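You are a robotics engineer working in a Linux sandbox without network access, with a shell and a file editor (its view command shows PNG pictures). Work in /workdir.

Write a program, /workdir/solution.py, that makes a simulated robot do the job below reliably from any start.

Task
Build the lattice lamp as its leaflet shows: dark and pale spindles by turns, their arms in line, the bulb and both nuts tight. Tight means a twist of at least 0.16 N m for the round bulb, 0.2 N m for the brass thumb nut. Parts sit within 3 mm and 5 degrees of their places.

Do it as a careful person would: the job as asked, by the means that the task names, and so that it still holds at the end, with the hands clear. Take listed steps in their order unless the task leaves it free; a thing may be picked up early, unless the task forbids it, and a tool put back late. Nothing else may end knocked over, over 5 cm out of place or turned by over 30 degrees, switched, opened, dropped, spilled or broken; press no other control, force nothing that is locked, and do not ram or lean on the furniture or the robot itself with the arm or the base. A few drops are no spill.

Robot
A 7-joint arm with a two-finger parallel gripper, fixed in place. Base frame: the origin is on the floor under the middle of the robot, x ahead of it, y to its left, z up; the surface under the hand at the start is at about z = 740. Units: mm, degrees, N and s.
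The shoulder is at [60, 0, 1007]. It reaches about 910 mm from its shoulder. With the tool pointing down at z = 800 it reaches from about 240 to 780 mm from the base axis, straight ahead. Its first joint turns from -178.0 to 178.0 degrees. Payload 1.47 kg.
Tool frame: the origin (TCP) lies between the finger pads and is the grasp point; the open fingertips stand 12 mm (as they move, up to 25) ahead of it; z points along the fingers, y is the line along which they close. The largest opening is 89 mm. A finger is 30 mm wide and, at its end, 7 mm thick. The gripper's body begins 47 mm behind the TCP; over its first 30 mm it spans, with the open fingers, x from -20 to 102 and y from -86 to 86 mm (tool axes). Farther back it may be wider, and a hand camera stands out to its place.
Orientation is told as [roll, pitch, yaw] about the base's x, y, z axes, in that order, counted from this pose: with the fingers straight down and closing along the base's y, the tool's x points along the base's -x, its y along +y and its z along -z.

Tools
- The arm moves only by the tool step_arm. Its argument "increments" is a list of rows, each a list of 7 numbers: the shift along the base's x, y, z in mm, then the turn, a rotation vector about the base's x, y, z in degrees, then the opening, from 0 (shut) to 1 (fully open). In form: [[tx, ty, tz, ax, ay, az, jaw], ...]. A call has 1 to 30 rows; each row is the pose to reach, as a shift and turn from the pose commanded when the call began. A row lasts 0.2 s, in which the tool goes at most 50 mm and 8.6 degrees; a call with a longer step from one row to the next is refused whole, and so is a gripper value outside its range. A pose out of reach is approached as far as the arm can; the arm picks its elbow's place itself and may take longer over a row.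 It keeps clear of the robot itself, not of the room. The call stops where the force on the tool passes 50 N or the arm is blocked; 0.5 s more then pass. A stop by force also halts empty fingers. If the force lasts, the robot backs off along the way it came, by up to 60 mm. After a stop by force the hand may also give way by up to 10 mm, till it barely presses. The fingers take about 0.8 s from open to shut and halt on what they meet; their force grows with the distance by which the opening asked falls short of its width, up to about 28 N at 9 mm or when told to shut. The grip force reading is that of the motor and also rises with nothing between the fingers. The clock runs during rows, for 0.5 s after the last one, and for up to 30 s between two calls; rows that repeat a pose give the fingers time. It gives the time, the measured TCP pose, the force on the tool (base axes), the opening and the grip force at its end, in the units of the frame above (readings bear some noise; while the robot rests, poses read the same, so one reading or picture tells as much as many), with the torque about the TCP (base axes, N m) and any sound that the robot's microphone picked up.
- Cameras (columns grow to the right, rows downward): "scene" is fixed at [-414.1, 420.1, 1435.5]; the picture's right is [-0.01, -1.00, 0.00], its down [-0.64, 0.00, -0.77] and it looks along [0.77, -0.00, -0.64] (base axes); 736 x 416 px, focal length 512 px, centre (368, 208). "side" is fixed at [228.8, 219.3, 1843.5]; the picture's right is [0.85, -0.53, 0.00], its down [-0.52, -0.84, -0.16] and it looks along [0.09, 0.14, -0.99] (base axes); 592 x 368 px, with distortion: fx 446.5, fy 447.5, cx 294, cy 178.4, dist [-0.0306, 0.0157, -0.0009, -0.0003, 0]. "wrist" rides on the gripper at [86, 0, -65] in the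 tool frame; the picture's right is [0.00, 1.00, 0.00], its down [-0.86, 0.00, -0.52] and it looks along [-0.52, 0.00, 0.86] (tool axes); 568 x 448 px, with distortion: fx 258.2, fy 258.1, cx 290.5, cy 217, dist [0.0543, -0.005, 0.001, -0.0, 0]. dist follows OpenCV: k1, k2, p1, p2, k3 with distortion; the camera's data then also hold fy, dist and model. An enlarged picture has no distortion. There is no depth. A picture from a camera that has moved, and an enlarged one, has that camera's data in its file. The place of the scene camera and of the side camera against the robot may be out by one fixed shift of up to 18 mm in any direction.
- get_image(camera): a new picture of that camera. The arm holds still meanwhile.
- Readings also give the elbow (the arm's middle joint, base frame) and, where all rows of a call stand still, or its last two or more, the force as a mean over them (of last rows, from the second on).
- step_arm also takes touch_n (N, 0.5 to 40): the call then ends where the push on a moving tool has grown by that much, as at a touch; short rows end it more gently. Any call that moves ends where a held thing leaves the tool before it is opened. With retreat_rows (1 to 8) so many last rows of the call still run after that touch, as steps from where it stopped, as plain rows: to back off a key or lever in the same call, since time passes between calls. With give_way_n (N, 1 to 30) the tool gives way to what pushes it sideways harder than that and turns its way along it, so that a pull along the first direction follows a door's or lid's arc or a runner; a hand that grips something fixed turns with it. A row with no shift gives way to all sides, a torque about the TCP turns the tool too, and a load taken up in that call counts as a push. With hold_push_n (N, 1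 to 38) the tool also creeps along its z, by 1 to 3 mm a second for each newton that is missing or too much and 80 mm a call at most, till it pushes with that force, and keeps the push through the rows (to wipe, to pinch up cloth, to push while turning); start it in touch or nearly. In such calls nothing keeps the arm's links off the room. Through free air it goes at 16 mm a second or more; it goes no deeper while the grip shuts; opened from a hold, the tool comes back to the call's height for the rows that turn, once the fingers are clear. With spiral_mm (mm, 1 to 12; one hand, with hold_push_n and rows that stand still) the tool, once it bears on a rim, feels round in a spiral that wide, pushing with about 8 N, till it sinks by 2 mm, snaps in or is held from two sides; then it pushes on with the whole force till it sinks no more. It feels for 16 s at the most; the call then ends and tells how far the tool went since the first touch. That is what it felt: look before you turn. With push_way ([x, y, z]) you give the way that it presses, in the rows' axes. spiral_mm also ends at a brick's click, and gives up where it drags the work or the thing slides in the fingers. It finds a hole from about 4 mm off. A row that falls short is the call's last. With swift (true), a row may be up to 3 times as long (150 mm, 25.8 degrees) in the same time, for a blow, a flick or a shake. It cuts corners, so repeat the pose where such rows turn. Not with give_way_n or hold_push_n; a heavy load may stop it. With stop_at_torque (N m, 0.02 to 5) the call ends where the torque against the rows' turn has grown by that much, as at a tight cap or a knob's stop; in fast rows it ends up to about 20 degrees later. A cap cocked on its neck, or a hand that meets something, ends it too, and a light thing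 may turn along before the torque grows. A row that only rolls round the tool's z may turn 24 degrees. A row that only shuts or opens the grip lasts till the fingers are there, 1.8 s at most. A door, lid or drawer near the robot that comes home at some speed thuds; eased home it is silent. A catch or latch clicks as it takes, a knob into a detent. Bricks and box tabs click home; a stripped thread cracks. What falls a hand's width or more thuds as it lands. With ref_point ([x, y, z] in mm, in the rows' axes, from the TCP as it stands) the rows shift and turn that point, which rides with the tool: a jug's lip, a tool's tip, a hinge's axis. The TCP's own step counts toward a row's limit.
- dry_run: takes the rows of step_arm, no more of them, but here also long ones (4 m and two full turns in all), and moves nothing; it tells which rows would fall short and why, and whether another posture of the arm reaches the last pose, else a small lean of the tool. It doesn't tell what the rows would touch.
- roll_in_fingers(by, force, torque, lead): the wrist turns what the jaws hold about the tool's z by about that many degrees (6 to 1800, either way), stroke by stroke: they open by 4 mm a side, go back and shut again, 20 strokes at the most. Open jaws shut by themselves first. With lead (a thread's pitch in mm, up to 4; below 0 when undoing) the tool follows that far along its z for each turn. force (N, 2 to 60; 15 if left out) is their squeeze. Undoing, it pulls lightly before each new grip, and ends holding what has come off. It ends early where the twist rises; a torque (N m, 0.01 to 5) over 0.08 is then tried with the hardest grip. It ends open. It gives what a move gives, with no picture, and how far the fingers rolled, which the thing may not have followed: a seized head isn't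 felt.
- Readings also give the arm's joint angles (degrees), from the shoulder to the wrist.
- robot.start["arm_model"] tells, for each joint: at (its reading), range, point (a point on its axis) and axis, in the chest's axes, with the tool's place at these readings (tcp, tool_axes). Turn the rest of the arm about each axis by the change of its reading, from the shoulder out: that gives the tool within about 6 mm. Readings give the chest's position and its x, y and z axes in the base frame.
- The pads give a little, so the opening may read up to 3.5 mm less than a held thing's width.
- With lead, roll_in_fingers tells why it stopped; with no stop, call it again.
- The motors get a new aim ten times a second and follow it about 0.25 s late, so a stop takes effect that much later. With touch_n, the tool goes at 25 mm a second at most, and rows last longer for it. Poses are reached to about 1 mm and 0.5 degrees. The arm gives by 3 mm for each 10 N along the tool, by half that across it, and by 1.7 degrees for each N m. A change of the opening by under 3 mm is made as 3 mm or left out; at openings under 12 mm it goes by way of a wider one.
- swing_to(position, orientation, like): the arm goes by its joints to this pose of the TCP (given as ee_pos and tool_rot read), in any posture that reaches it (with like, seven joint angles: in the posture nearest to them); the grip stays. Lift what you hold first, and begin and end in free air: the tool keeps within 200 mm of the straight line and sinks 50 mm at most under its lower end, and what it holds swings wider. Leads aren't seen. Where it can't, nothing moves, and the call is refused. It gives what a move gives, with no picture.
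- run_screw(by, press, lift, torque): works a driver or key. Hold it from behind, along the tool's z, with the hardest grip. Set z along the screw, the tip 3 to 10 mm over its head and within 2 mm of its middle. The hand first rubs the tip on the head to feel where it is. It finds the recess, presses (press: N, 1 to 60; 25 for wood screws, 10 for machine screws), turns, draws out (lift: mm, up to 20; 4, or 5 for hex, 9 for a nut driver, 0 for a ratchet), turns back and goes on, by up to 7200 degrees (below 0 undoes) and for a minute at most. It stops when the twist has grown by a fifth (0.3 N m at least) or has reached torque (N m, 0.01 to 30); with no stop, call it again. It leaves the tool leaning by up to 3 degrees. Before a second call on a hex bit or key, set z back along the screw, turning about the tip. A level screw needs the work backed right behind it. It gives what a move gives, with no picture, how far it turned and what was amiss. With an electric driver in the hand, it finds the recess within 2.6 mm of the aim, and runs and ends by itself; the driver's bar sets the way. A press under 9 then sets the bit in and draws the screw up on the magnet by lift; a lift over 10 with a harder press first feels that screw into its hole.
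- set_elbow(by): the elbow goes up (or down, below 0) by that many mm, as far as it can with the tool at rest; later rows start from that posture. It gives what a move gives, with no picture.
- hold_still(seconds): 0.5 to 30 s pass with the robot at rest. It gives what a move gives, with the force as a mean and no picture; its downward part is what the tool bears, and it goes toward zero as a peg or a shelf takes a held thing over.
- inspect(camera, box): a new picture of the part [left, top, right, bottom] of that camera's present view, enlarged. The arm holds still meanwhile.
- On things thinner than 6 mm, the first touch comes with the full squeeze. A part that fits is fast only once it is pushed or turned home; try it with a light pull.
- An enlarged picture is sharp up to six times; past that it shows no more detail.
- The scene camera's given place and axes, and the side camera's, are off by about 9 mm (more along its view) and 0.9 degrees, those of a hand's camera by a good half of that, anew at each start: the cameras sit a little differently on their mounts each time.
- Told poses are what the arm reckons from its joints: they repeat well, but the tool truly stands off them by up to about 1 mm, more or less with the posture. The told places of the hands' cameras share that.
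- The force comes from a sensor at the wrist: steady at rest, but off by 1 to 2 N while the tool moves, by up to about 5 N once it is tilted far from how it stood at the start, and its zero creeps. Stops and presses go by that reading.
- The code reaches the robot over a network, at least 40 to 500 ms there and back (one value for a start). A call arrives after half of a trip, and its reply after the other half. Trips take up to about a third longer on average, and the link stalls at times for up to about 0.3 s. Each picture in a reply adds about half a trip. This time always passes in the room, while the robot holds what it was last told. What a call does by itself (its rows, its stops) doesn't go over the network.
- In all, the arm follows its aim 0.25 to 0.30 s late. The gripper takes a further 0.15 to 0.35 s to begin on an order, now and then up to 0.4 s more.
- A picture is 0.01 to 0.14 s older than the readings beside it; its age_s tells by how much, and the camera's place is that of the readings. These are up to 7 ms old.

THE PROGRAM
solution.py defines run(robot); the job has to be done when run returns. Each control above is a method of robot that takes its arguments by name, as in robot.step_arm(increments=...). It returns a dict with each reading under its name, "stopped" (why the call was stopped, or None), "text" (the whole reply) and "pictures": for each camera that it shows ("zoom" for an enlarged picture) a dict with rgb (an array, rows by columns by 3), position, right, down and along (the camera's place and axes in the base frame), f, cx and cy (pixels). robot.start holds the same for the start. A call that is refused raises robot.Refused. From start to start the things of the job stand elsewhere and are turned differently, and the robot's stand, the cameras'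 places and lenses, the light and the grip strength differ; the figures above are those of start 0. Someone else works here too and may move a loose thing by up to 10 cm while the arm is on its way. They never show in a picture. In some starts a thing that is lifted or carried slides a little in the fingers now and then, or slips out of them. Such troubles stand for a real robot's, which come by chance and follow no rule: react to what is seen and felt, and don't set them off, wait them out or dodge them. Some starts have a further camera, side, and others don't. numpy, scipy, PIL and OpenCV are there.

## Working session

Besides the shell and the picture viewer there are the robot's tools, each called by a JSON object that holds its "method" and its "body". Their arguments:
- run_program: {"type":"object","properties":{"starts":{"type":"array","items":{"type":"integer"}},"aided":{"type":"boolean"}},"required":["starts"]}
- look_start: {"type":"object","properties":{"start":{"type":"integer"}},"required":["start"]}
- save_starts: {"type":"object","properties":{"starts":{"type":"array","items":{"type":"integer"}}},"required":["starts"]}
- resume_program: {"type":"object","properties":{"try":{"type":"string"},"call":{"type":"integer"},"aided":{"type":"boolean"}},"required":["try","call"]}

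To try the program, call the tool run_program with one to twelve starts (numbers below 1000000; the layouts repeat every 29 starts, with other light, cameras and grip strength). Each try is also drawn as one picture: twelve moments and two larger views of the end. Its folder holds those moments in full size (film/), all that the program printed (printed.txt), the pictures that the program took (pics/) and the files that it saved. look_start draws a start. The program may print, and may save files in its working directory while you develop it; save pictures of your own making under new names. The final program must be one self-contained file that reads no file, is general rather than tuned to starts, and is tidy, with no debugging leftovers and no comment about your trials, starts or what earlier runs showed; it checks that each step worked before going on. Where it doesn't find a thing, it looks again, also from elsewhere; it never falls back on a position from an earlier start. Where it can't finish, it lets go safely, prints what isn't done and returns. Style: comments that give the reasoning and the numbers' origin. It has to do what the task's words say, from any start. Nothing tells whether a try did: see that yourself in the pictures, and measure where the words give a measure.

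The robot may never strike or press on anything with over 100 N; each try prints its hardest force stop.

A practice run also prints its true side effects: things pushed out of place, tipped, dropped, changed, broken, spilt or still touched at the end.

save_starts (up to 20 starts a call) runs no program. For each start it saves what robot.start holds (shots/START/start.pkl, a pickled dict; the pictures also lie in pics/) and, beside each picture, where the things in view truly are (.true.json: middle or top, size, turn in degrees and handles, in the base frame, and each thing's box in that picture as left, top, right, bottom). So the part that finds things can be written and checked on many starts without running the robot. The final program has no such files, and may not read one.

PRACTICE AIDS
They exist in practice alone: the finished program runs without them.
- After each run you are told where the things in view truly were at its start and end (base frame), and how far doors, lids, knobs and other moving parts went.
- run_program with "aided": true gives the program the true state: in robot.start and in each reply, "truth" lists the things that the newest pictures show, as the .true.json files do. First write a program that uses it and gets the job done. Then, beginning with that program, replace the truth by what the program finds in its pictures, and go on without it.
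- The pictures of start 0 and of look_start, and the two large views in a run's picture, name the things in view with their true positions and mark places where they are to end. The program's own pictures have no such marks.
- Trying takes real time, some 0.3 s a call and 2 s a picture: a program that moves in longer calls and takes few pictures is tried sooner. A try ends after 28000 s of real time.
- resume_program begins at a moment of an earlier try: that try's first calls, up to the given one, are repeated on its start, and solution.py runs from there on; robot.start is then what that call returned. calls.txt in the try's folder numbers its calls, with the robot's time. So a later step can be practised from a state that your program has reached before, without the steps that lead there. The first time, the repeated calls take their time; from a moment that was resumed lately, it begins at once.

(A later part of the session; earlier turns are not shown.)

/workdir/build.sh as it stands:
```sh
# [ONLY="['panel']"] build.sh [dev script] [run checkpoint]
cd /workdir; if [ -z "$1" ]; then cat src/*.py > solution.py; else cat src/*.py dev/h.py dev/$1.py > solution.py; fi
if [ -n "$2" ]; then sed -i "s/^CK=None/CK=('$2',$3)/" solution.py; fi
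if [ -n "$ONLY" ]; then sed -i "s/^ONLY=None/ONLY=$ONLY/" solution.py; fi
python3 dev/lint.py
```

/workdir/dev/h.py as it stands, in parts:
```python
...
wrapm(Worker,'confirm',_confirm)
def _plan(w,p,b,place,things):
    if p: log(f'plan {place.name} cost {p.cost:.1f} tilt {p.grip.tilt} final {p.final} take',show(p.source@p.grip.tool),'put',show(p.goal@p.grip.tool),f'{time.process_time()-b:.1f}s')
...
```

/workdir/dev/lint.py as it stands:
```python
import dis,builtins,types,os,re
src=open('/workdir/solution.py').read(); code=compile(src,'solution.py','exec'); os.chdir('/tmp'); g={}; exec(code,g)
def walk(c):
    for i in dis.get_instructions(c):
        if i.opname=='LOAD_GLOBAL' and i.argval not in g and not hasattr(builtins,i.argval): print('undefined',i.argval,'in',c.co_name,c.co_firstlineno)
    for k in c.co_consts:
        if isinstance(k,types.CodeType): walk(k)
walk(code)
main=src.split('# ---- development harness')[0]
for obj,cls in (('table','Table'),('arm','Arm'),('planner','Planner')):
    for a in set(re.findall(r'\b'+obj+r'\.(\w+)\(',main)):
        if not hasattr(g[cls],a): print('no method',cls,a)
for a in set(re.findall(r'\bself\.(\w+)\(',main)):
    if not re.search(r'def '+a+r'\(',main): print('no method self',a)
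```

```bash
cd /workdir; cat src/40_search.py
```

```text
# ---------------------------------------------------------------------------
# Finding things: colours that agree across many pictures give guesses, edges decide.
# ---------------------------------------------------------------------------
class Mosaic:
    """The pictures' colours, projected onto level planes and averaged."""
    CELL = 3.

    def __init__(self, views, middle, reach):
        self.views = [(view, view.unhidden()) for view in views]
        self.corner = np.asarray(middle[:2]) - reach
        self.count = int(2 * reach / self.CELL)
        self.layers = {}

    def places(self, rows, columns):
        return self.corner + self.CELL * np.stack([columns, rows], -1)

    def cells_in(self, corners):
        cells = ((np.asarray(corners)[:, :2] - self.corner) / self.CELL).astype(np.int32)
        return cv2.fillConvexPoly(np.zeros((self.count,) * 2, np.uint8), cv2.convexHull(cells), 1) > 0

    def layer(self, colour, height):
        """The chance of the colour in each cell at this height over the table."""
        height = 6 * round(height / 6)
        if (colour, height) not in self.layers:
            total = np.zeros((self.count, self.count, 2), np.float32)
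            for view, mask in self.views:
                back = inverse(view.pose)
                plane = np.c_[self.CELL * back[:3, :2], apply(back, [*self.corner, TABLE + height])]
                lens = np.array([[view.f, 0, view.middle[0]], [0, view.f, view.middle[1]], [0, 0, 1]])
                # Slanting rays count less, and those near the horizon not at all.
                ys, xs = np.ogrid[:mask.shape[0], :mask.shape[1]]
                x, y = np.float32((xs - view.middle[0]) / view.f), np.float32((ys - view.middle[1]) / view.f)
                down = -view.pose[2, :3].astype(np.float32)
                weight = mask * np.maximum((down[0] * x + down[1] * y + down[2]) / np.sqrt(1 + x * x + y * y) - .35, 0)
                total += cv2.warpPerspective(np.dstack([view.colour(colour) * weight, weight]), lens @ plane,
                                             total.shape[:2], flags=cv2.INTER_LINEAR | cv2.WARP_INVERSE_MAP)
            self.layers[colour, height] = np.pad(total[..., 0] / (total[..., 1] + .05), 90)
        return self.layers[colour, height]

    def mean(self, colour, P):
        """For each cell, the colour's mean over points given from that cell of the table."""
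        total = np.zeros((self.count, self.count), np.float32)
        for x, y, z in P:
            row, column = 90 + round(y / self.CELL), 90 + round(x / self.CELL)
            total += self.layer(colour, z)[row:row + self.count, column:column + self.count]
        return total / len(P)

    def guesses(self, kind, attitudes, allowed):
        """The likeliest poses: the thing's colours are there, and its main colour is not beside it."""
        main = SHAPES[kind].solids[0].colour
        best, which = np.zeros(allowed.shape, np.float32), np.zeros(allowed.shape, int)
        for k, attitude in enumerate(attitudes):
            inside, beside = probes(SHAPES[kind], attitude)
            score = sum((1. if colour == main else .4) * self.mean(colour, P) for colour, P in inside.items())
            score -= .8 * self.mean(main, beside)
            which[score > best] = k
            best = np.maximum(best, score)
        best *= allowed
        apart = 2 * int(SHAPES[kind].radius / 12) + 5
        peaks = np.argwhere((best == ndimage.maximum_filter(best, apart)) & (best > min(.3, .6 * best.max())))
        peaks = sorted(map(tuple, peaks), key=lambda cell: -best[cell])
        return [(shift(*self.places(*cell), TABLE) @ attitudes[which[cell]], best[cell]) for cell in peaks]


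def probes(shape, pose):
    """Points well inside each material of a shape, and points level with the main one's beside it."""
    step = np.clip(shape.radius / 6, 6., 30.)
    inside = {}
    for solid in shape.solids:
        core = np.maximum(solid.half - 3., 0.) * ([0, 0, 1] if isinstance(solid, Lathe) else 1)
        P = np.stack(np.meshgrid(*[spaced(-h, h, step) for h in core]), -1).reshape(-1, 3)
        if isinstance(solid, Box) and solid.half[2] < 12:
            P[:, 2] = solid.half[2]
        inside.setdefault(solid.colour, []).append(apply(pose @ solid.at, P))
    main = shape.solids[0]
    start, ways = inside[main.colour][0], circle(1., 0., 1.)[0]
    walk = start[:, None, None] + ways[:, None] * np.arange(4., 36., 3.)[:, None]
    sides = ConvexHull(apply(pose @ main.at, main.skin(step))[:, :2]).equations
    out = (walk[..., :2] @ sides[:, :2].T + sides[:, 2]).max(axis=-1) > 4.5
    beside = np.take_along_axis(walk, out.argmax(axis=2)[..., None, None], 2)[out.any(axis=2)][:, 0]
    return {colour: thinned(np.vstack(P), step) for colour, P in inside.items()}, thinned(beside, 1.5 * step)


def resting(kind):
    """Ways in which a thing may rest; each is a list of poses about its centre's place on the table."""
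    def lying(lean, height, turns=360):
        return [shift(z=height) @ turn('z', yaw) @ turn('y', lean) @ shift(*-SHAPES[kind].centre) @ roll
                for yaw in range(0, turns, 15)]

    roll = turn('z', 90) if 'spindle' in kind else np.eye(4)        # a lying spindle has its arms level
    if 'spindle' in kind:
        return [[shift(z=5)], lying(90, 9, 180) + lying(72, 20) + lying(90, 29, 180)]
    if kind == 'post':
        return [[shift(z=5)], lying(90, 12, 180) + lying(74, 20) + lying(60, 26) + lying(90, 31, 180)]
    if kind == 'bulb':
        return [[shift(z=HOLDER_FLOOR)], lying(70, 18)]
    if kind == 'nut':
        return [[np.eye(4)]]
    return [[turn('z', yaw) @ shift(*-SHAPES[kind].centre[:2])
             for yaw in range(0, 360 if kind in ('plinth', 'leaflet') else 180, 4)]]


def laid_flat(thing):
    """For a thing that lies about flat on the table, the pose in which it lies quite flat."""
    lean, height, leeway = (70.4, 17.9, 12.) if thing.kind == 'bulb' else (90., thing.shape.solids[0].half[0], 6.)
    rise = TABLE + height - thing.centre[2]
    if abs(thing.lean - lean) < leeway and abs(rise) < leeway * 2 / 3:
        return moved(thing, np.r_[0, 0, rise, unit(np.cross(UP, thing.pose[:3, 2])) * np.radians(lean - thing.lean)])
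    return None


def nearest_views(views, thing, count=7):
    """The pictures that show most of the thing, and from nearest."""
    marks = apply(thing.pose, thing.shape.skin[::max(1, len(thing.shape.skin) // 20)])
    worth = [view.clear(marks, ()).mean() * view.f / np.linalg.norm(view.pose[:3, 3] - thing.centre) for view in views]
    return [views[k] for k in np.argsort(worth)[::-1][:count] if worth[k] > 0]


def overlap(a, b):
    """Whether two things reach into each other, further than a tenon into its hole."""
    if np.linalg.norm(a.centre - b.centre) > a.shape.radius + b.shape.radius:
        return False
    return any((q.shape.distance(apply(inverse(q.pose) @ p.pose, p.shape.skin)) < 0).mean() > .2
               for p, q in ((a, b), (b, a)))


LEVEL = doubt([8, 8, .3, .1, .1, 6])        # for a thing that rests on something level
FREE = doubt([6, 6, 4, 12, 12, 12])


class Table:
    """What is known of the things on the table."""

    def __init__(self, camera):
        self.camera = camera
        self.things = []
        self.plinth = None
        self.outline = None
        self.rejected = []      # what the last search took for a missing thing, but could not bear out
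        self.refuted = []       # what a close look showed not to be there

    def all(self, kind):
        return [thing for thing in self.things if thing.kind == kind]

    def loose(self, kind):
        return [thing for thing in self.all(kind) if not thing.place]

    def missing(self, kind):
        return KIT[kind] - len(self.all(kind))

    def others(self, *these):
        return [thing for thing in self.things if thing not in these]

    def over_plinth(self, point, margin=0.):
        return (np.abs(apply(inverse(self.plinth.pose), point)[:2]) < self.plinth.shape.solids[0].half[:2] + margin).all()

    def hints(self, kinds):
        """A few spots, well apart, where a missing thing of these kinds may be."""
        spots = []
        for thing in self.rejected:
            if thing.kind in kinds and self.missing(thing.kind) and not any(overlap(thing, other) for other in self.things):
                spots += [thing.centre] * all(np.linalg.norm(thing.centre - spot) > 80. for spot in spots)
        return spots[:3]

    def find_plinth(self, views, middle):
        """The plinth is the largest dark thing; seen from several sides it also shows how the camera sits."""
        self.camera.balance(views)
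        mosaic = Mosaic(views, middle, 700.)
        tried = []
        for pose, _ in mosaic.guesses('plinth', resting('plinth')[0], np.ones((mosaic.count,) * 2))[:3]:
            for flip in (0, 180):
                self.camera.error, plinth = np.eye(4), Thing('plinth', pose @ turn('z', flip))
                near = nearest_views(views, plinth, 14)
                self.camera.calibrate([(plinth, near, (), doubt([20, 20, .5, .05, .05, 6]))],
                                      np.repeat([14, 10, 7, 5, 3, 2, 1], 3))
                tried.append((match(plinth, near, ())[0], self.camera.error, plinth))
            if max(trial[0] for trial in tried) > .6:
                break
        score, self.camera.error, plinth = max(tried, key=lambda trial: trial[0], default=(0, np.eye(4), None))
        self.plinth = plinth if score > .45 else None
        return score

    def calibrate(self, views, finger_views):
        """The fingers fix where the camera sits, things far apart on the table fix where it points."""
        sightings = [(thing, nearest_views(views, thing, 14), self.others(thing), doubt([20, 20, .5, .05, .05, 6]))
                     for thing in self.things if thing.kind in ('plinth', 'middle rail', 'top rail', 'rack')]
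        self.camera.calibrate(sightings + finger_sightings(finger_views), (2, 2, 1.5, 1.5, 1, 1, .7, .5, .4, .3))

    def on_top(self, points):
        """How far inside the table's edge the points are."""
        return np.array([cv2.pointPolygonTest(self.outline, (float(x), float(y)), True) for x, y in points[:, :2]])

    def seat(self, thing):
        """Put an upright thing down on what is under it, or into the hole there."""
        height = 0.
        for base in self.things:
            x, y, _ = apply(inverse(base.pose), thing.pose[:3, 3])
            half = base.shape.solids[0].half
            if base.kind in ('rack', 'pegs', 'holder', 'plinth') and abs(x) < half[0] and abs(y) < half[1]:
                height = 2 * half[2]
                if base.kind == 'rack' and 'spindle' in thing.kind:
                    height -= TENON
        height = {'panel': STAND_FLOOR, 'bulb': HOLDER_FLOOR}.get(thing.kind, height)      # these stand in a groove or hole only
        thing.pose = shift(*thing.pose[:2, 3], TABLE + height) @ turn('z', bearing(thing.pose[:3, 0]))

    def settle(self, thing, views, reach, leans=()):
        """Fit a thing whose place is known to within the reach; tells how well its edges then agree."""
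        others, views = self.others(thing), nearest_views(views, thing)
        upright = thing.lean < 20
        turns = (0,) if upright else (-10, 0, 10)
        if upright and 'spindle' in thing.kind:
            turns = range(0, 180, 15)
        elif thing.shape.radius > 100 and reach > 10:
            turns = range(-12, 13, 3)
        if upright:
            self.seat(thing)
        poses = [moved(thing, np.radians([0, 0, 0, 0, 0, yaw])) for yaw in turns]
        poses += [shift(*thing.centre[:2], TABLE) @ pose for pose in leans
                  if abs(unit(pose[:2, 2]) @ unit(thing.pose[:2, 2])) > .95]
        best_of(thing, poses, grid(reach, max(1.5, reach / 7)), views, others, max(1.2, reach / 7))
        if upright:
            self.seat(thing)
        slacks = (6, 4) * (reach > 10) + (3, 2, 1.5, 1, .7, .5)
        fit(thing, views, others, LEVEL if upright and thing.kind != 'panel' else FREE, slacks)
        if laid_flat(thing) is not None:
            thing.pose = laid_flat(thing)
            fit(thing, views, others, LEVEL, (1.5, 1., .7, .5))
        return match(thing, views, others)[0]

    def find_arms(self, spindle, views):
        """Turn a standing spindle so that most of its edges are borne out: its arms then add to them."""
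        others = self.others(spindle)
        trials = [Thing(spindle.kind, spindle.pose @ turn('z', yaw)) for yaw in range(0, 180, 10)]
        spindle.pose = max(trials, key=lambda trial: evidence(trial, views, others)).pose
        fit(spindle, views, others, LEVEL, (1., .7, .5, .4, .3))

    def find_lean(self, panel, views):
        """A groove lets the panel lean by 3.5 degrees either way, and a fit may take one face's edges for the other's."""
        others, foot = self.others(panel), shift(*panel.pose[:3, 3]) @ turn('z', bearing(panel.pose[:3, 0]))
        trials = [Thing('panel', foot @ turn('x', lean)) for lean in (-3.5, -1.7, 0., 1.7, 3.5)]
        for trial in trials:
            fit(trial, views, others, FREE, (2., 1.5, 1., .7, .4, .3))
        panel.pose = max(trials, key=lambda trial: match(trial, views, others)[0]).pose

    def find_edge(self, mosaic):
        """The table is the rectangle round the larger patches of its colour."""
        top = ndimage.binary_opening(mosaic.layer('table', 0)[90:-90, 90:-90] > .7, iterations=4)
        labels = ndimage.label(top)[0]
        areas = np.bincount(labels[top])
        cells = np.argwhere(np.isin(labels, np.flatnonzero(areas > .1 * areas.max())))
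        self.outline = cv2.boxPoints(cv2.minAreaRect(mosaic.places(*cells.T).astype(np.float32)))

    def credible(self, thing, edges, score, close):
        """Real things score over 0.05 from afar and show half of their edges from close by."""
        if not self.missing(thing.kind) or any(overlap(thing, other) for other in self.things):
            return False
        doubted = any(other.kind == thing.kind and overlap(thing, other) for other in self.refuted)
        return score > .05 and (edges > .5 if close else not doubted)

    def recognise(self, views, middle, reach):
        """Look within the reach of a point for whatever of the kit is not known."""
        mosaic = Mosaic(views, middle, reach)
        if self.outline is None:
            self.find_edge(mosaic)
        self.rejected = []
        for kinds in (('leaflet', 'top rail', 'middle rail', 'rack', 'pegs'), ('panel', 'holder'),
                      ('bulb', 'nut', 'post', 'dark spindle', 'pale spindle')):
            trials = [trial for kind in kinds if self.missing(kind) for trial in self.trials(kind, mosaic, views)]
            for score, edges, thing in sorted(trials, key=lambda trial: -trial[0]):
                if self.credible(thing, edges, score, reach < 300.):
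                    if 'spindle' in thing.kind and thing.lean < 20:
                        self.find_arms(thing, nearest_views(views, thing))
                    self.things.append(thing)
                else:
                    self.rejected.append(thing)
        # What the panel and the bulb stand in is largely hidden by them.
        for kind, base, turns in (('panel', 'stand', [0]), ('bulb', 'holder', range(0, 180, 6))):
            for thing in self.all(kind):
                known = [other for other in self.all(base) if np.linalg.norm((other.pose - thing.pose)[:2, 3]) < 15.]
                if thing.lean < 20 and not known and not self.over_plinth(thing.centre):
                    under = Thing(base, shift(*thing.pose[:2, 3], TABLE) @ turn('z', bearing(thing.pose[:3, 0])))
                    best_of(under, [under.pose @ turn('z', yaw) for yaw in turns], np.zeros((1, 3)),
                            nearest_views(views, under), self.things, 2.)
                    self.things = self.others(*self.all(base)) + [under]

    def trials(self, kind, mosaic, views):
        """Things of this kind where its colours are, each with a score from its colours and edges."""
        allowed = ndimage.binary_dilation(mosaic.cells_in(self.outline), iterations=3)
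        allowed &= np.linalg.norm(mosaic.places(*np.indices(allowed.shape)), axis=-1) < 1020.      # the arm's reach
        for leaflet in self.all('leaflet'):     # its drawings would pass for parts, its corners for the bulb
            rim = 35 * (kind == 'bulb')
            allowed &= ~mosaic.cells_in(apply(leaflet.pose, [[x, y, 0] for x in (-210 - rim, 210 + rim) for y in (-rim, 400)]))
        for attitudes in resting(kind):
            guesses = ((Thing(kind, pose), colour) for pose, colour in mosaic.guesses(kind, attitudes, allowed))
            free = (guess for guess in guesses if not any(overlap(guess[0], other) for other in self.things))
            for thing, colour in itertools.islice(free, 2 * KIT[kind] + 2):
                reach = {'leaflet': 36., 'panel': 28.}.get(kind, 6.)
                edges = self.settle(thing, views, reach, attitudes if thing.lean > 20 else ())
                yield edges * edges * colour, edges, thing

    def review(self, views, middle, reach):
        """Forget the loose things that are gone from their places, and look for all that is missing."""
        gone = []
        for thing in self.others(self.plinth):
            if not thing.place and thing.kind in KIT and np.linalg.norm((thing.centre - middle)[:2]) < reach:
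                share, count = match(thing, nearest_views(views, thing), self.others(thing))
                gone += [thing] * bool(count > 60 and share < (.55 if reach < 300. else .4))
        self.things = self.others(*gone)
        self.recognise(views, middle, reach + 100.)
        for thing in gone:      # what is only in the way is safer kept than forgotten
            self.things += [thing] * (thing.kind not in PARTS and self.missing(thing.kind) > 0)

    def follow_plinth(self, views):
        """Fit the plinth anew, and look for it in its surroundings if it has been moved."""
        plinth, near = self.plinth, nearest_views(views, self.plinth, 10)
        if self.refit(plinth, near, LEVEL, (4, 3, 2, 1, .7, .5))[0] > .45:
            return
        mosaic = Mosaic(views, plinth.centre, 300.)
        for pose, _ in mosaic.guesses('plinth', resting('plinth')[0], np.ones((mosaic.count,) * 2))[:2]:
            found = Thing('plinth', pose @ turn('z', 180. * (pose[:3, 0] @ plinth.pose[:3, 0] < 0)))
            fit(found, near, (), doubt([20, 20, .3, .1, .1, 6]), np.repeat([14, 10, 7, 5, 3, 2, 1], 2))
            if match(found, near, ())[0] > match(plinth, near, ())[0] + .1:
                self.move(plinth, found.pose)

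    def move(self, base, pose):
        """What is built on the plinth goes with it."""
        change = pose @ inverse(base.pose)
        for thing in self.things:
            if thing is base or base is self.plinth and thing.place:
                thing.pose = change @ thing.pose

    def refit(self, base, views, stiffness, slacks=(2., 1.2, .7, .4, .3)):
        """Fit the plinth or a thing that carries others; tells how well its edges then agree."""
        seen, others = Thing(base.kind, base.pose), self.others(base)
        fit(seen, views, others, stiffness, slacks)
        self.move(base, seen.pose)
        return match(base, views, others)
```

```bash
cd /workdir; sed -i 's/^def _plan(w,p,b,place,things):/def _plan(w,p,b,place,things,*a):/' dev/h.py; cat dev/t18.py; grep -n -B22 -A32 "along panel 841" runs/029_start19/log.txt | cut -c1-190
```

```text
exec(open('/workdir/dev/dv.py').read())
import re
for f in sorted(glob.glob('/workdir/runs/02[1-8]_*/log.txt')):
    for m in re.finditer(r'^along panel (\d+) .*axes \[([-0-9.]+)',open(f).read(),re.M):
        run=f.split('/')[-2]; n=int(m[1])
        v=loadview(run,n); panel=v.held
        fit(panel, [v], [t for t in v.things if t is not panel], doubt([.02, 1.5, .02, 1., .02, .02], panel.pose), (2., 1.2, .7, .5, .4, .3))
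        heights=np.arange(-70.,70.,.5)
        end=apply(panel.pose,np.outer(heights,UP)+[89.8,0,0]); tone=sample(v.tone,v.project(end)[0])
        y=tone[:,2]; ref=np.median(y[heights>45])
        out=[heights[np.cumsum((y>ref-d)-.5).argmin()] for d in (.15,.25,.35)]
        k=np.convolve(y,np.r_[np.ones(20),-np.ones(20)],'same')[20:-20]
        print(run[1:],m[2],out,heights[20+k.argmax()],f'ref {ref:.2f}',y[::20].round(2))
809-  #815 10x[0,0,-50,0,0,0,0.1]{'touch_n': 6.0} -> [749.8,226.5,901.9] F[2,-0.3,-0.2] T[0.04,0.26,-0.11] w9.1 j[23,57,9,47,-39,76,-93] 
810-  #818 1x[0,0,0,0,0,0,0] -> [749.6,226.4,901.9] F[1.6,-0.2,-0.3] T[-0.01,0.27,-0.11] w2.9  
811-  #820 4x[0,0,20,0,0,0,0]{'touch_n': 12.0} -> [749.6,226.3,921.6] F[1.5,-0.2,-0.6] T[0.04,0.21,-0.09] w3.1  
812-  #821 3x[0,0,30,0,0,0,0] -> [749.9,226,951] F[2,-0.2,-0.5] T[0.05,0.28,-0.11] w3.1  
813-take 817 0.85/588 [-0.0, -0.0, -0.0, -0.0, 0.0, -0.0]  w 3.1
814-  #822 2x[-8.3,-3.2,38.1,0,-0.1,0,0] -> [740.9,223.4,988.7] F[1.8,0,-1.2] T[-0.02,0.23,-0.11] w3.1  
815-  #823 22x[-691.3,350.4,0,3,-0.9,65,0] -> [50.3,574,989.8] F[2.3,-0.2,-0.1] T[0.02,0.35,0.06] w3.1 j[72,20,36,95,-44,74,-74] 
816-  #824 3x[-0,0,-75,-0,-0,0,0] -> [50.6,573.8,914.9] F[2.5,-0.1,0.3] T[0.01,0.4,0.06] w3.1  
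817-  #825 1x[0,0,-0,0,0,0,0] -> [50.9,573.6,915] F[2.6,0.1,-0.1] T[-0.01,0.39,0.05] w3.1  
818-  #826 5x[0,0,-21,0,0,0,0]{'touch_n': 8.0} -> [50.9,574.3,894.7] F[1.5,0.2,1.6] T[0.01,0.06,0.01] w3.1  
819-  #827 4x[0,0,-6,0,0,0,0]{'touch_n': 9.0} -> [50.5,573.8,890.4] F[1.4,0.2,4.3] T[0.11,-0.07,-0.01] w3.1  
820-lowered [1.5, 0.8, 1.1] calls 3
821-  #828 1x[0,0,0,0,0,0,0.1] -> [49.4,573.8,890.6] F[1.8,0.2,0] T[-0.01,0.24,0.03] w6.5  
822-  #829 8x[6.6,1.8,9.1,-7.8,29,0,0.1] -> [55.8,575.6,896.7] F[1.7,0.6,0.1] T[-0.08,0.26,-0.01] w6.5  
823-  #830 1x[5.8,1.6,5,0,0,0,0.1] -> [62.4,577.4,902.2] F[1.6,0.9,0.2] T[-0.13,0.24,0] w6.5  
824-  #832 1x[0,0,0,0,0,0,0] -> [62.7,576.5,901.8] F[1.5,1,0.4] T[-0.13,0.23,0] w2.9  
825-  #834 4x[0,0,30,0,0,0,0] -> [62.3,576.5,931.4] F[1.6,0.7,-0.2] T[-0.11,0.27,-0.01] w2.9  
826-  #835 set_elbow{'by': 200} -> [62.5,576.6,931.9] F[1.9,0.8,-0.5] T[-0.12,0.31,-0.01] w2.9  
827-  #836 7x[0,0,210.2,0,0,0,0] -> [63,576.3,1141.2] F[1.5,0.1,-0.7] T[-0.01,0.26,-0.01] w2.9  
828-  #837 20x[375.3,-141.2,0,-1.5,-2.5,-146.7,0] -> [438,435.7,1142.8] F[1.6,0.5,-0.3] T[-0.05,0.26,-0.02] w2.9 j[46,31,6,44,-4,106,2] 
829-  #838 11x[137.3,-176.8,0,-2.1,-2.3,-80.7,0] -> [575.2,259.2,1142.3] F[1.6,0.6,-0.2] T[-0.09,0.23,-0.02] w2.9 j[31,34,-9,40,3,109,58] 
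830-  #839 6x[0,0,-186.5,-0,-0,-0,0] -> [575,259.1,955.4] F[2.1,0.2,-0.3] T[-0.05,0.29,-0.01] w2.9  
831:along panel 841 0.83/250 change in panel axes [7.9, -0.3, -3.6, -0.2, -3.1, -0.0]
832-refit plinth 0.76/364 [-0.8, 0.3, 0.1, 0.0, 0.0, 0.0]
833-  #842 4x[1.1,-1.3,-8.8,3.4,5,-0.2,0] -> [576,258.5,946] F[1.8,0.9,-0.2] T[-0.15,0.24,0.01] w2.9  
834-  #844 9x[0.1,-0.3,-13.4,0,0,-0,0]{'touch_n': 4.0} -> [576.6,257.8,933.5] F[1.3,0.8,-0.3] T[-0.15,0.19,0.01] w2.9 j[33,27,-10,85,8,74,54] 
835-  #846 3x[2.4,-1.8,-0.2,0,0,-0,0]{'touch_n': 4.0} -> [579.2,255.1,933.5] F[1.9,1,0] T[-0.13,0.24,0.01] w2.9  
836-  #848 1x[1,-0.4,-0,0,0,-0,0]{'touch_n': 4.0} -> [580.2,255.1,933] F[1.9,0.5,-0.3] T[-0.09,0.27,0.01] w2.9  
837-  #850 1x[0.9,-0.7,0,0,0,-0,0]{'touch_n': 4.0} -> [580.9,254.3,933.4] F[2.2,0.8,-0.1] T[-0.13,0.3,0.01] w2.9  
838-  #852 1x[1,-0.6,-0,0,0,-0,0]{'touch_n': 4.0} -> [581.9,252.9,933] F[2.1,0.4,-0.6] T[-0.1,0.25,0.08] w3.1  
839-  #854 1x[1.1,-0.5,0.1,-0.1,-0.1,0.1,0]{'touch_n': 4.0} -> [583,253.3,932.6] F[1.5,0.8,-0.4] T[-0.15,0.25,0.04] w2.9  
840-  #856 1x[1,-0.7,0.2,-0.1,-0.1,0.1,0]{'touch_n': 4.0} -> [583.8,252.4,933.9] F[1.9,0.9,-0.2] T[-0.11,0.26,0.03] w2.9  
841-  #858 1x[1.1,-0.6,-0.2,-0.1,-0.1,0.1,0]{'touch_n': 4.0} -> [584,252.2,932.8] F[1.4,1.4,-0.3] T[0.02,0.47,0] w2.9  
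842-  #860 7x[-7.7,5.1,-2.1,-1.6,-2.6,0.1,0]{'touch_n': 4.0} -> [577.2,257,931.2] F[1.5,1.1,-0.3] T[-0.1,0.35,0.01] w2.9  
843-  #862 1x[0,0,0,-0,-0,0,0.1] -> [577.1,257.3,931.2] F[2.2,0.8,-0.3] T[-0.12,0.33,-0.01] w7.2  
844-  #863 3x[0,0,15,0,-0,0,0.1] -> [577,257.3,946.1] F[2,0.7,0] T[-0.1,0.31,-0.01] w7.2  
845-  #864 3x[0,0,35,0,-0,0,0.1] -> [576.6,257.3,981.8] F[1.9,0.8,-0.4] T[-0.12,0.3,-0.01] w7.2  
846-  #865 1x[0,0,0,0,-0,0,0.7] -> [576.6,257.4,981.5] F[2,0.6,-0.2] T[-0.08,0.3,-0.01] w64.1  
847-  #866 1x[-0.3,0.3,16.9,-0.1,-0.1,0,0.7] -> [576.6,257.4,997.9] F[2,0.7,-0.7] T[-0.1,0.31,-0.01] w64.1  
848-  #867 1x[-16,-20.8,0,0.9,-3.9,0.1,0.7] -> [560.3,237.2,998.1] F[2.1,0.7,-0.2] T[-0.1,0.32,-0.01] w64.1  
849-  #868 12x[0,0,-56,0,-0,-0,0.7]{'touch_n': 4.0} -> [561,236.8,942] F[2,0.2,-0.1] T[-0.03,0.31,0] w64.1 j[35,18,-11,99,3,64,55] 
850-sight panel [-1.1, 0.3, -0.6, -3.2, 0.5, 0.2]
851-  #872 5x[-0.2,-0,-14,0,0.1,0,0.7]{'touch_n': 3.0} -> [560.6,236.2,928.1] F[1.9,0.5,0] T[-0.07,0.29,0] w64.1  
852-  #873 21x[-5.6,-8.8,0,0,0,0,0.7] -> [555.4,227.6,928.3] F[1.5,0.4,0] T[-0.05,0.24,-0.01] w64.1 j[34,16,-11,103,3,61,55] 
853-  #874 4x[5.6,8.8,14,0,0,0,0.7]{'touch_n': 4.0} -> [560.5,236.8,941.7] F[2.1,1,0.2] T[-0.14,0.32,-0.01] w64.1  
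854-sight panel [0.6, 0.9, 0.7, 3.9, 0.1, 0.1]
855-  #878 6x[-13.7,-21.7,-3.8,0,0.1,0,0.7]{'touch_n': 4.0} -> [547.1,214.2,938.4] F[2.2,0.6,0.3] T[-0.08,0.34,-0.01] w64.1  
856-  #879 15x[0,0,-9,0,0,0,0.7]{'touch_n': 3.0} -> [547.5,214.9,933.9] F[2.1,0.4,1.1] T[-0.04,0.3,-0.01] w64.1 j[34,14,-11,106,3,61,54] stopped in row 13: TOUCH; the commanded pose now lies
857-  #880 1x[0,0,-0.6,0,0,0,0.7] -> [547.7,215.1,934] F[1.8,0.7,2.5] T[-0.02,0.27,0] w64.1  
858-  #881 12x[6.3,9.9,-0,0,0,0,0.7] -> [553.1,224.8,934.1] F[2.3,0.4,2.8] T[-0.02,0.25,-0.01] w64.3 j[34,16,-10,103,3,62,55] 
859-  #882 5x[0,0,5,0,0,0,0.7] -> [552.7,225.1,938.4] F[2,0.3,0.3] T[-0.04,0.31,-0.01] w64.1  
860-  #883 3x[6.8,11.8,3.7,-0.2,0.4,0,0.7]{'touch_n': 4.0} -> [559.6,237,941.6] F[1.9,0.6,0.1] T[-0.08,0.28,-0.01] w64.1  
861-sight panel [-2.2, 0.5, -0.8, -3.2, 0.5, 0.2]
862-  #887 5x[0.3,-0,-13.9,0.2,-0.2,0,0.7]{'touch_n': 3.0} -> [559.8,236.4,927.4] F[1.6,1,0] T[-0.15,0.27,-0.01] w64.1  
863-  #888 23x[-6.1,-9.6,0,0,0,0,0.7] -> [554.7,227.1,928.2] F[1.7,0.3,0.3] T[-0.04,0.26,-0.01] w64.1 j[34,16,-10,103,3,61,55] 
```

```bash
cd /workdir; bash build.sh x6
```

```text
(no output)
```

{"method": "run_program", "body": {"starts": [3,5,6,7], "aided": true}}

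```text
start 3: the program ran to its end; ended at 2138 s after 1056 calls; force stops 0; side effects: none; picture: runs/030_start3/film.png
truly, at the start (base frame, mm): weighted lamp plinth middle [525.0, -58.0, 845.0], turned -82.0 degrees; dark spindle middle [531.0, 421.0, 780.0], turned 66.0 degrees; dark spindle middle [558.0, 290.0, 791.0], turned -90.0 degrees; dark spindle middle [558.0, 242.0, 791.0], turned -90.0 degrees; dark spindle middle [559.0, 194.0, 791.0], turned -90.0 degrees; dark spindle middle [631.0, 165.0, 780.0], turned 91.0 degrees; pale spindle middle [467.0, -277.0, 791.0], turned -90.0 degrees; pale spindle middle [467.0, -325.0, 791.0], turned -90.0 degrees; pale spindle middle [467.0, -373.0, 791.0], turned -90.0 degrees; pale spindle middle [466.0, -421.0, 791.0], turned -90.0 degrees; pale spindle middle [395.0, -502.0, 780.0], turned -94.0 degrees; bored post middle [625.0, 262.0, 771.0], turned 23.0 degrees; bored post middle [263.0, 55.0, 771.0], turned 110.0 degrees; bored post middle [670.0, 278.0, 771.0], turned -47.0 degrees; bored post middle [268.0, 158.0, 771.0], turned -123.0 degrees; middle rail middle [359.0, 220.0, 750.0], turned -81.0 degrees
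truly, at the end (base frame, mm): weighted lamp plinth middle [525.0, -58.0, 845.0], turned -82.0 degrees; dark spindle middle [546.0, -151.0, 773.0], turned 151.0 degrees; dark spindle middle [483.0, -64.0, 813.0], turned -80.0 degrees; dark spindle middle [493.0, -135.0, 813.0], turned -82.0 degrees; dark spindle middle [460.0, 3.0, 814.0], turned -106.0 degrees; dark spindle middle [581.0, -141.0, 773.0], turned 177.0 degrees; pale spindle middle [467.0, -277.0, 791.0], turned -90.0 degrees; pale spindle middle [467.0, -325.0, 791.0], turned -90.0 degrees; pale spindle middle [481.0, -17.0, 814.0], turned 122.0 degrees; pale spindle middle [533.0, -70.0, 777.0], turned 178.0 degrees; pale spindle middle [395.0, -502.0, 780.0], turned -94.0 degrees; bored post middle [625.0, 262.0, 771.0], turned 23.0 degrees; bored post middle [497.0, -167.0, 813.0], turned 93.0 degrees; bored post middle [670.0, 278.0, 771.0], turned -47.0 degrees; bored post middle [469.0, 38.0, 813.0], turned -110.0 degrees; middle rail middle [359.0, 219.0, 750.0], turned -81.0 degrees
middle rail: a part under it does not sit right
lower spindle 5: the pose is out of reach
setting the dark spindle aside: the part sits askew in the hand
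lower spindle 5: the part is not seen to sit right
lower spindle 5: the part is not seen to sit right
undone ['lower spindle 5', 'lower spindle 3', 'middle rail', 'upper left post', 'upper right post', 'upper spindle 5', 'upper spindle 1', 'upper spindle 4', 'upper spindle 3', 'upper spindle 2', 'top rail', 'left nut', 'right nut', 'panel']

start 5: the program ran to its end; ended at 169 s after 115 calls; force stops 0; side effects: none; picture: runs/030_start5/film.png
truly, at the start (base frame, mm): weighted lamp plinth middle [543.0, 321.0, 845.0], turned -37.0 degrees; dark spindle middle [272.0, 739.0, 780.0], turned 109.0 degrees; dark spindle middle [326.0, 614.0, 791.0], turned -50.0 degrees; dark spindle middle [425.0, 655.0, 780.0], turned 122.0 degrees; dark spindle middle [388.0, 541.0, 791.0], turned -50.0 degrees; dark spindle middle [419.0, 505.0, 791.0], turned -50.0 degrees; pale spindle middle [656.0, 158.0, 791.0], turned -48.0 degrees; pale spindle middle [645.0, 65.0, 780.0], turned -37.0 degrees; pale spindle middle [720.0, 87.0, 791.0], turned -48.0 degrees; pale spindle middle [752.0, 51.0, 791.0], turned -48.0 degrees; pale spindle middle [846.0, -37.0, 780.0], turned 79.0 degrees; bored post middle [134.0, 543.0, 771.0], turned 46.0 degrees; bored post middle [172.0, 650.0, 771.0], turned 40.0 degrees; bored post middle [597.0, 458.0, 771.0], turned 18.0 degrees; bored post middle [150.0, 372.0, 771.0], turned -45.0 degrees; middle rail middle [206.0, 405.0, 750.0], turned -53.0 degrees
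truly, at the end (base frame, mm): weighted lamp plinth middle [543.0, 321.0, 845.0], turned -37.0 degrees; dark spindle middle [272.0, 739.0, 780.0], turned 109.0 degrees; dark spindle middle [326.0, 614.0, 791.0], turned -50.0 degrees; dark spindle middle [425.0, 655.0, 780.0], turned 122.0 degrees; dark spindle middle [388.0, 541.0, 791.0], turned -50.0 degrees; dark spindle middle [419.0, 505.0, 791.0], turned -50.0 degrees; pale spindle middle [656.0, 158.0, 791.0], turned -48.0 degrees; pale spindle middle [645.0, 65.0, 780.0], turned -37.0 degrees; pale spindle middle [720.0, 87.0, 791.0], turned -48.0 degrees; pale spindle middle [752.0, 51.0, 791.0], turned -48.0 degrees; pale spindle middle [846.0, -37.0, 780.0], turned 79.0 degrees; bored post middle [134.0, 543.0, 771.0], turned 46.0 degrees; bored post middle [172.0, 650.0, 771.0], turned 40.0 degrees; bored post middle [597.0, 458.0, 771.0], turned 18.0 degrees; bored post middle [150.0, 372.0, 771.0], turned -45.0 degrees; middle rail middle [206.0, 405.0, 750.0], turned -53.0 degrees
bulb: no grip has room
bulb: no grip has room
bulb: no grip has room
undone ['bulb', 'lower left post', 'lower right post', 'lower spindle 5', 'lower spindle 1', 'lower spindle 4', 'lower spindle 3', 'lower spindle 2', 'middle rail', 'upper left post', 'upper right post', 'upper spindle 5', 'upper spindle 1', 'upper spindle 4', 'upper spindle 3', 'upper spindle 2', 'top rail', 'left nut', 'right nut', 'panel']

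start 6: the program ran to its end; ended at 2165 s after 1174 calls; force stops 0; side effects: none; picture: runs/030_start6/film.png
truly, at the start (base frame, mm): weighted lamp plinth middle [439.0, 363.0, 845.0], turned -39.0 degrees; dark spindle middle [275.0, 794.0, 780.0], turned -102.0 degrees; dark spindle middle [257.0, 694.0, 791.0], turned -49.0 degrees; dark spindle middle [354.0, 716.0, 780.0], turned -40.0 degrees; dark spindle middle [409.0, 682.0, 780.0], turned -177.0 degrees; dark spindle middle [455.0, 558.0, 780.0], turned -68.0 degrees; pale spindle middle [576.0, 221.0, 791.0], turned -46.0 degrees; pale spindle middle [609.0, 186.0, 791.0], turned -46.0 degrees; pale spindle middle [579.0, 118.0, 780.0], turned -162.0 degrees; pale spindle middle [676.0, 117.0, 791.0], turned -46.0 degrees; pale spindle middle [706.0, -33.0, 780.0], turned 145.0 degrees; bored post middle [90.0, 620.0, 771.0], turned -60.0 degrees; bored post middle [232.0, 536.0, 783.0], turned 141.0 degrees; bored post middle [240.0, 479.0, 771.0], turned -166.0 degrees; bored post middle [547.0, 456.0, 771.0], turned 67.0 degrees; middle rail middle [139.0, 487.0, 750.0], turned -49.0 degrees
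truly, at the end (base frame, mm): weighted lamp plinth middle [439.0, 363.0, 845.0], turned -39.0 degrees; dark spindle middle [412.0, 330.0, 813.0], turned -39.0 degrees; dark spindle middle [468.0, 285.0, 813.0], turned 141.0 degrees; dark spindle middle [384.0, 353.0, 895.0], turned -39.0 degrees; dark spindle middle [439.0, 307.0, 895.0], turned 141.0 degrees; dark spindle middle [356.0, 375.0, 813.0], turned -39.0 degrees; pale spindle middle [355.0, 375.0, 895.0], turned -39.0 degrees; pale spindle middle [467.0, 285.0, 895.0], turned -39.0 degrees; pale spindle middle [412.0, 330.0, 895.0], turned 141.0 degrees; pale spindle middle [384.0, 353.0, 813.0], turned 141.0 degrees; pale spindle middle [440.0, 307.0, 813.0], turned -39.0 degrees; bored post middle [332.0, 395.0, 813.0], turned -94.0 degrees; bored post middle [332.0, 395.0, 895.0], turned 143.0 degrees; bored post middle [492.0, 265.0, 895.0], turned -156.0 degrees; bored post middle [493.0, 265.0, 813.0], turned 53.0 degrees; middle rail middle [412.0, 330.0, 854.0], turned -39.0 degrees
bulb: the part does not go in
setting the bulb aside: the part does not go in
undone []

start 7: the program ran to its end; ended at 1764 s after 777 calls; force stops 0; side effects: none; picture: runs/030_start7/film.png
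truly, at the start (base frame, mm): weighted lamp plinth middle [451.0, 309.0, 845.0], turned -45.0 degrees; dark spindle middle [239.0, 724.0, 780.0], turned 103.0 degrees; dark spindle middle [331.0, 667.0, 780.0], turned -99.0 degrees; dark spindle middle [364.0, 593.0, 780.0], turned 175.0 degrees; dark spindle middle [410.0, 614.0, 780.0], turned 139.0 degrees; dark spindle middle [368.0, 488.0, 791.0], turned -42.0 degrees; pale spindle middle [576.0, 158.0, 791.0], turned -51.0 degrees; pale spindle middle [607.0, 121.0, 791.0], turned -51.0 degrees; pale spindle middle [637.0, 84.0, 791.0], turned -51.0 degrees; pale spindle middle [788.0, 44.0, 780.0], turned -172.0 degrees; pale spindle middle [700.0, -88.0, 780.0], turned 158.0 degrees; bored post middle [322.0, 416.0, 771.0], turned 109.0 degrees; bored post middle [135.0, 339.0, 771.0], turned -175.0 degrees; bored post middle [193.0, 293.0, 771.0], turned -163.0 degrees; bored post middle [125.0, 636.0, 771.0], turned -70.0 degrees; middle rail middle [187.0, 432.0, 750.0], turned -41.0 degrees
truly, at the end (base frame, mm): weighted lamp plinth middle [451.0, 310.0, 845.0], turned -45.0 degrees; dark spindle middle [395.0, 305.0, 895.0], turned -45.0 degrees; dark spindle middle [421.0, 280.0, 813.0], turned -45.0 degrees; dark spindle middle [370.0, 331.0, 813.0], turned -45.0 degrees; dark spindle middle [446.0, 255.0, 895.0], turned 135.0 degrees; dark spindle middle [472.0, 229.0, 813.0], turned -45.0 degrees; pale spindle middle [370.0, 331.0, 895.0], turned -45.0 degrees; pale spindle middle [446.0, 254.0, 813.0], turned 135.0 degrees; pale spindle middle [395.0, 305.0, 813.0], turned 135.0 degrees; pale spindle middle [421.0, 280.0, 895.0], turned 135.0 degrees; pale spindle middle [472.0, 229.0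, 895.0], turned 135.0 degrees; bored post middle [494.0, 207.0, 895.0], turned 113.0 degrees; bored post middle [494.0, 207.0, 813.0], turned -130.0 degrees; bored post middle [348.0, 352.0, 813.0], turned -174.0 degrees; bored post middle [348.0, 352.0, 895.0], turned -71.0 degrees; middle rail middle [421.0, 280.0, 854.0], turned -45.0 degrees
upper spindle 5: the part is not seen to sit right
undone []
```

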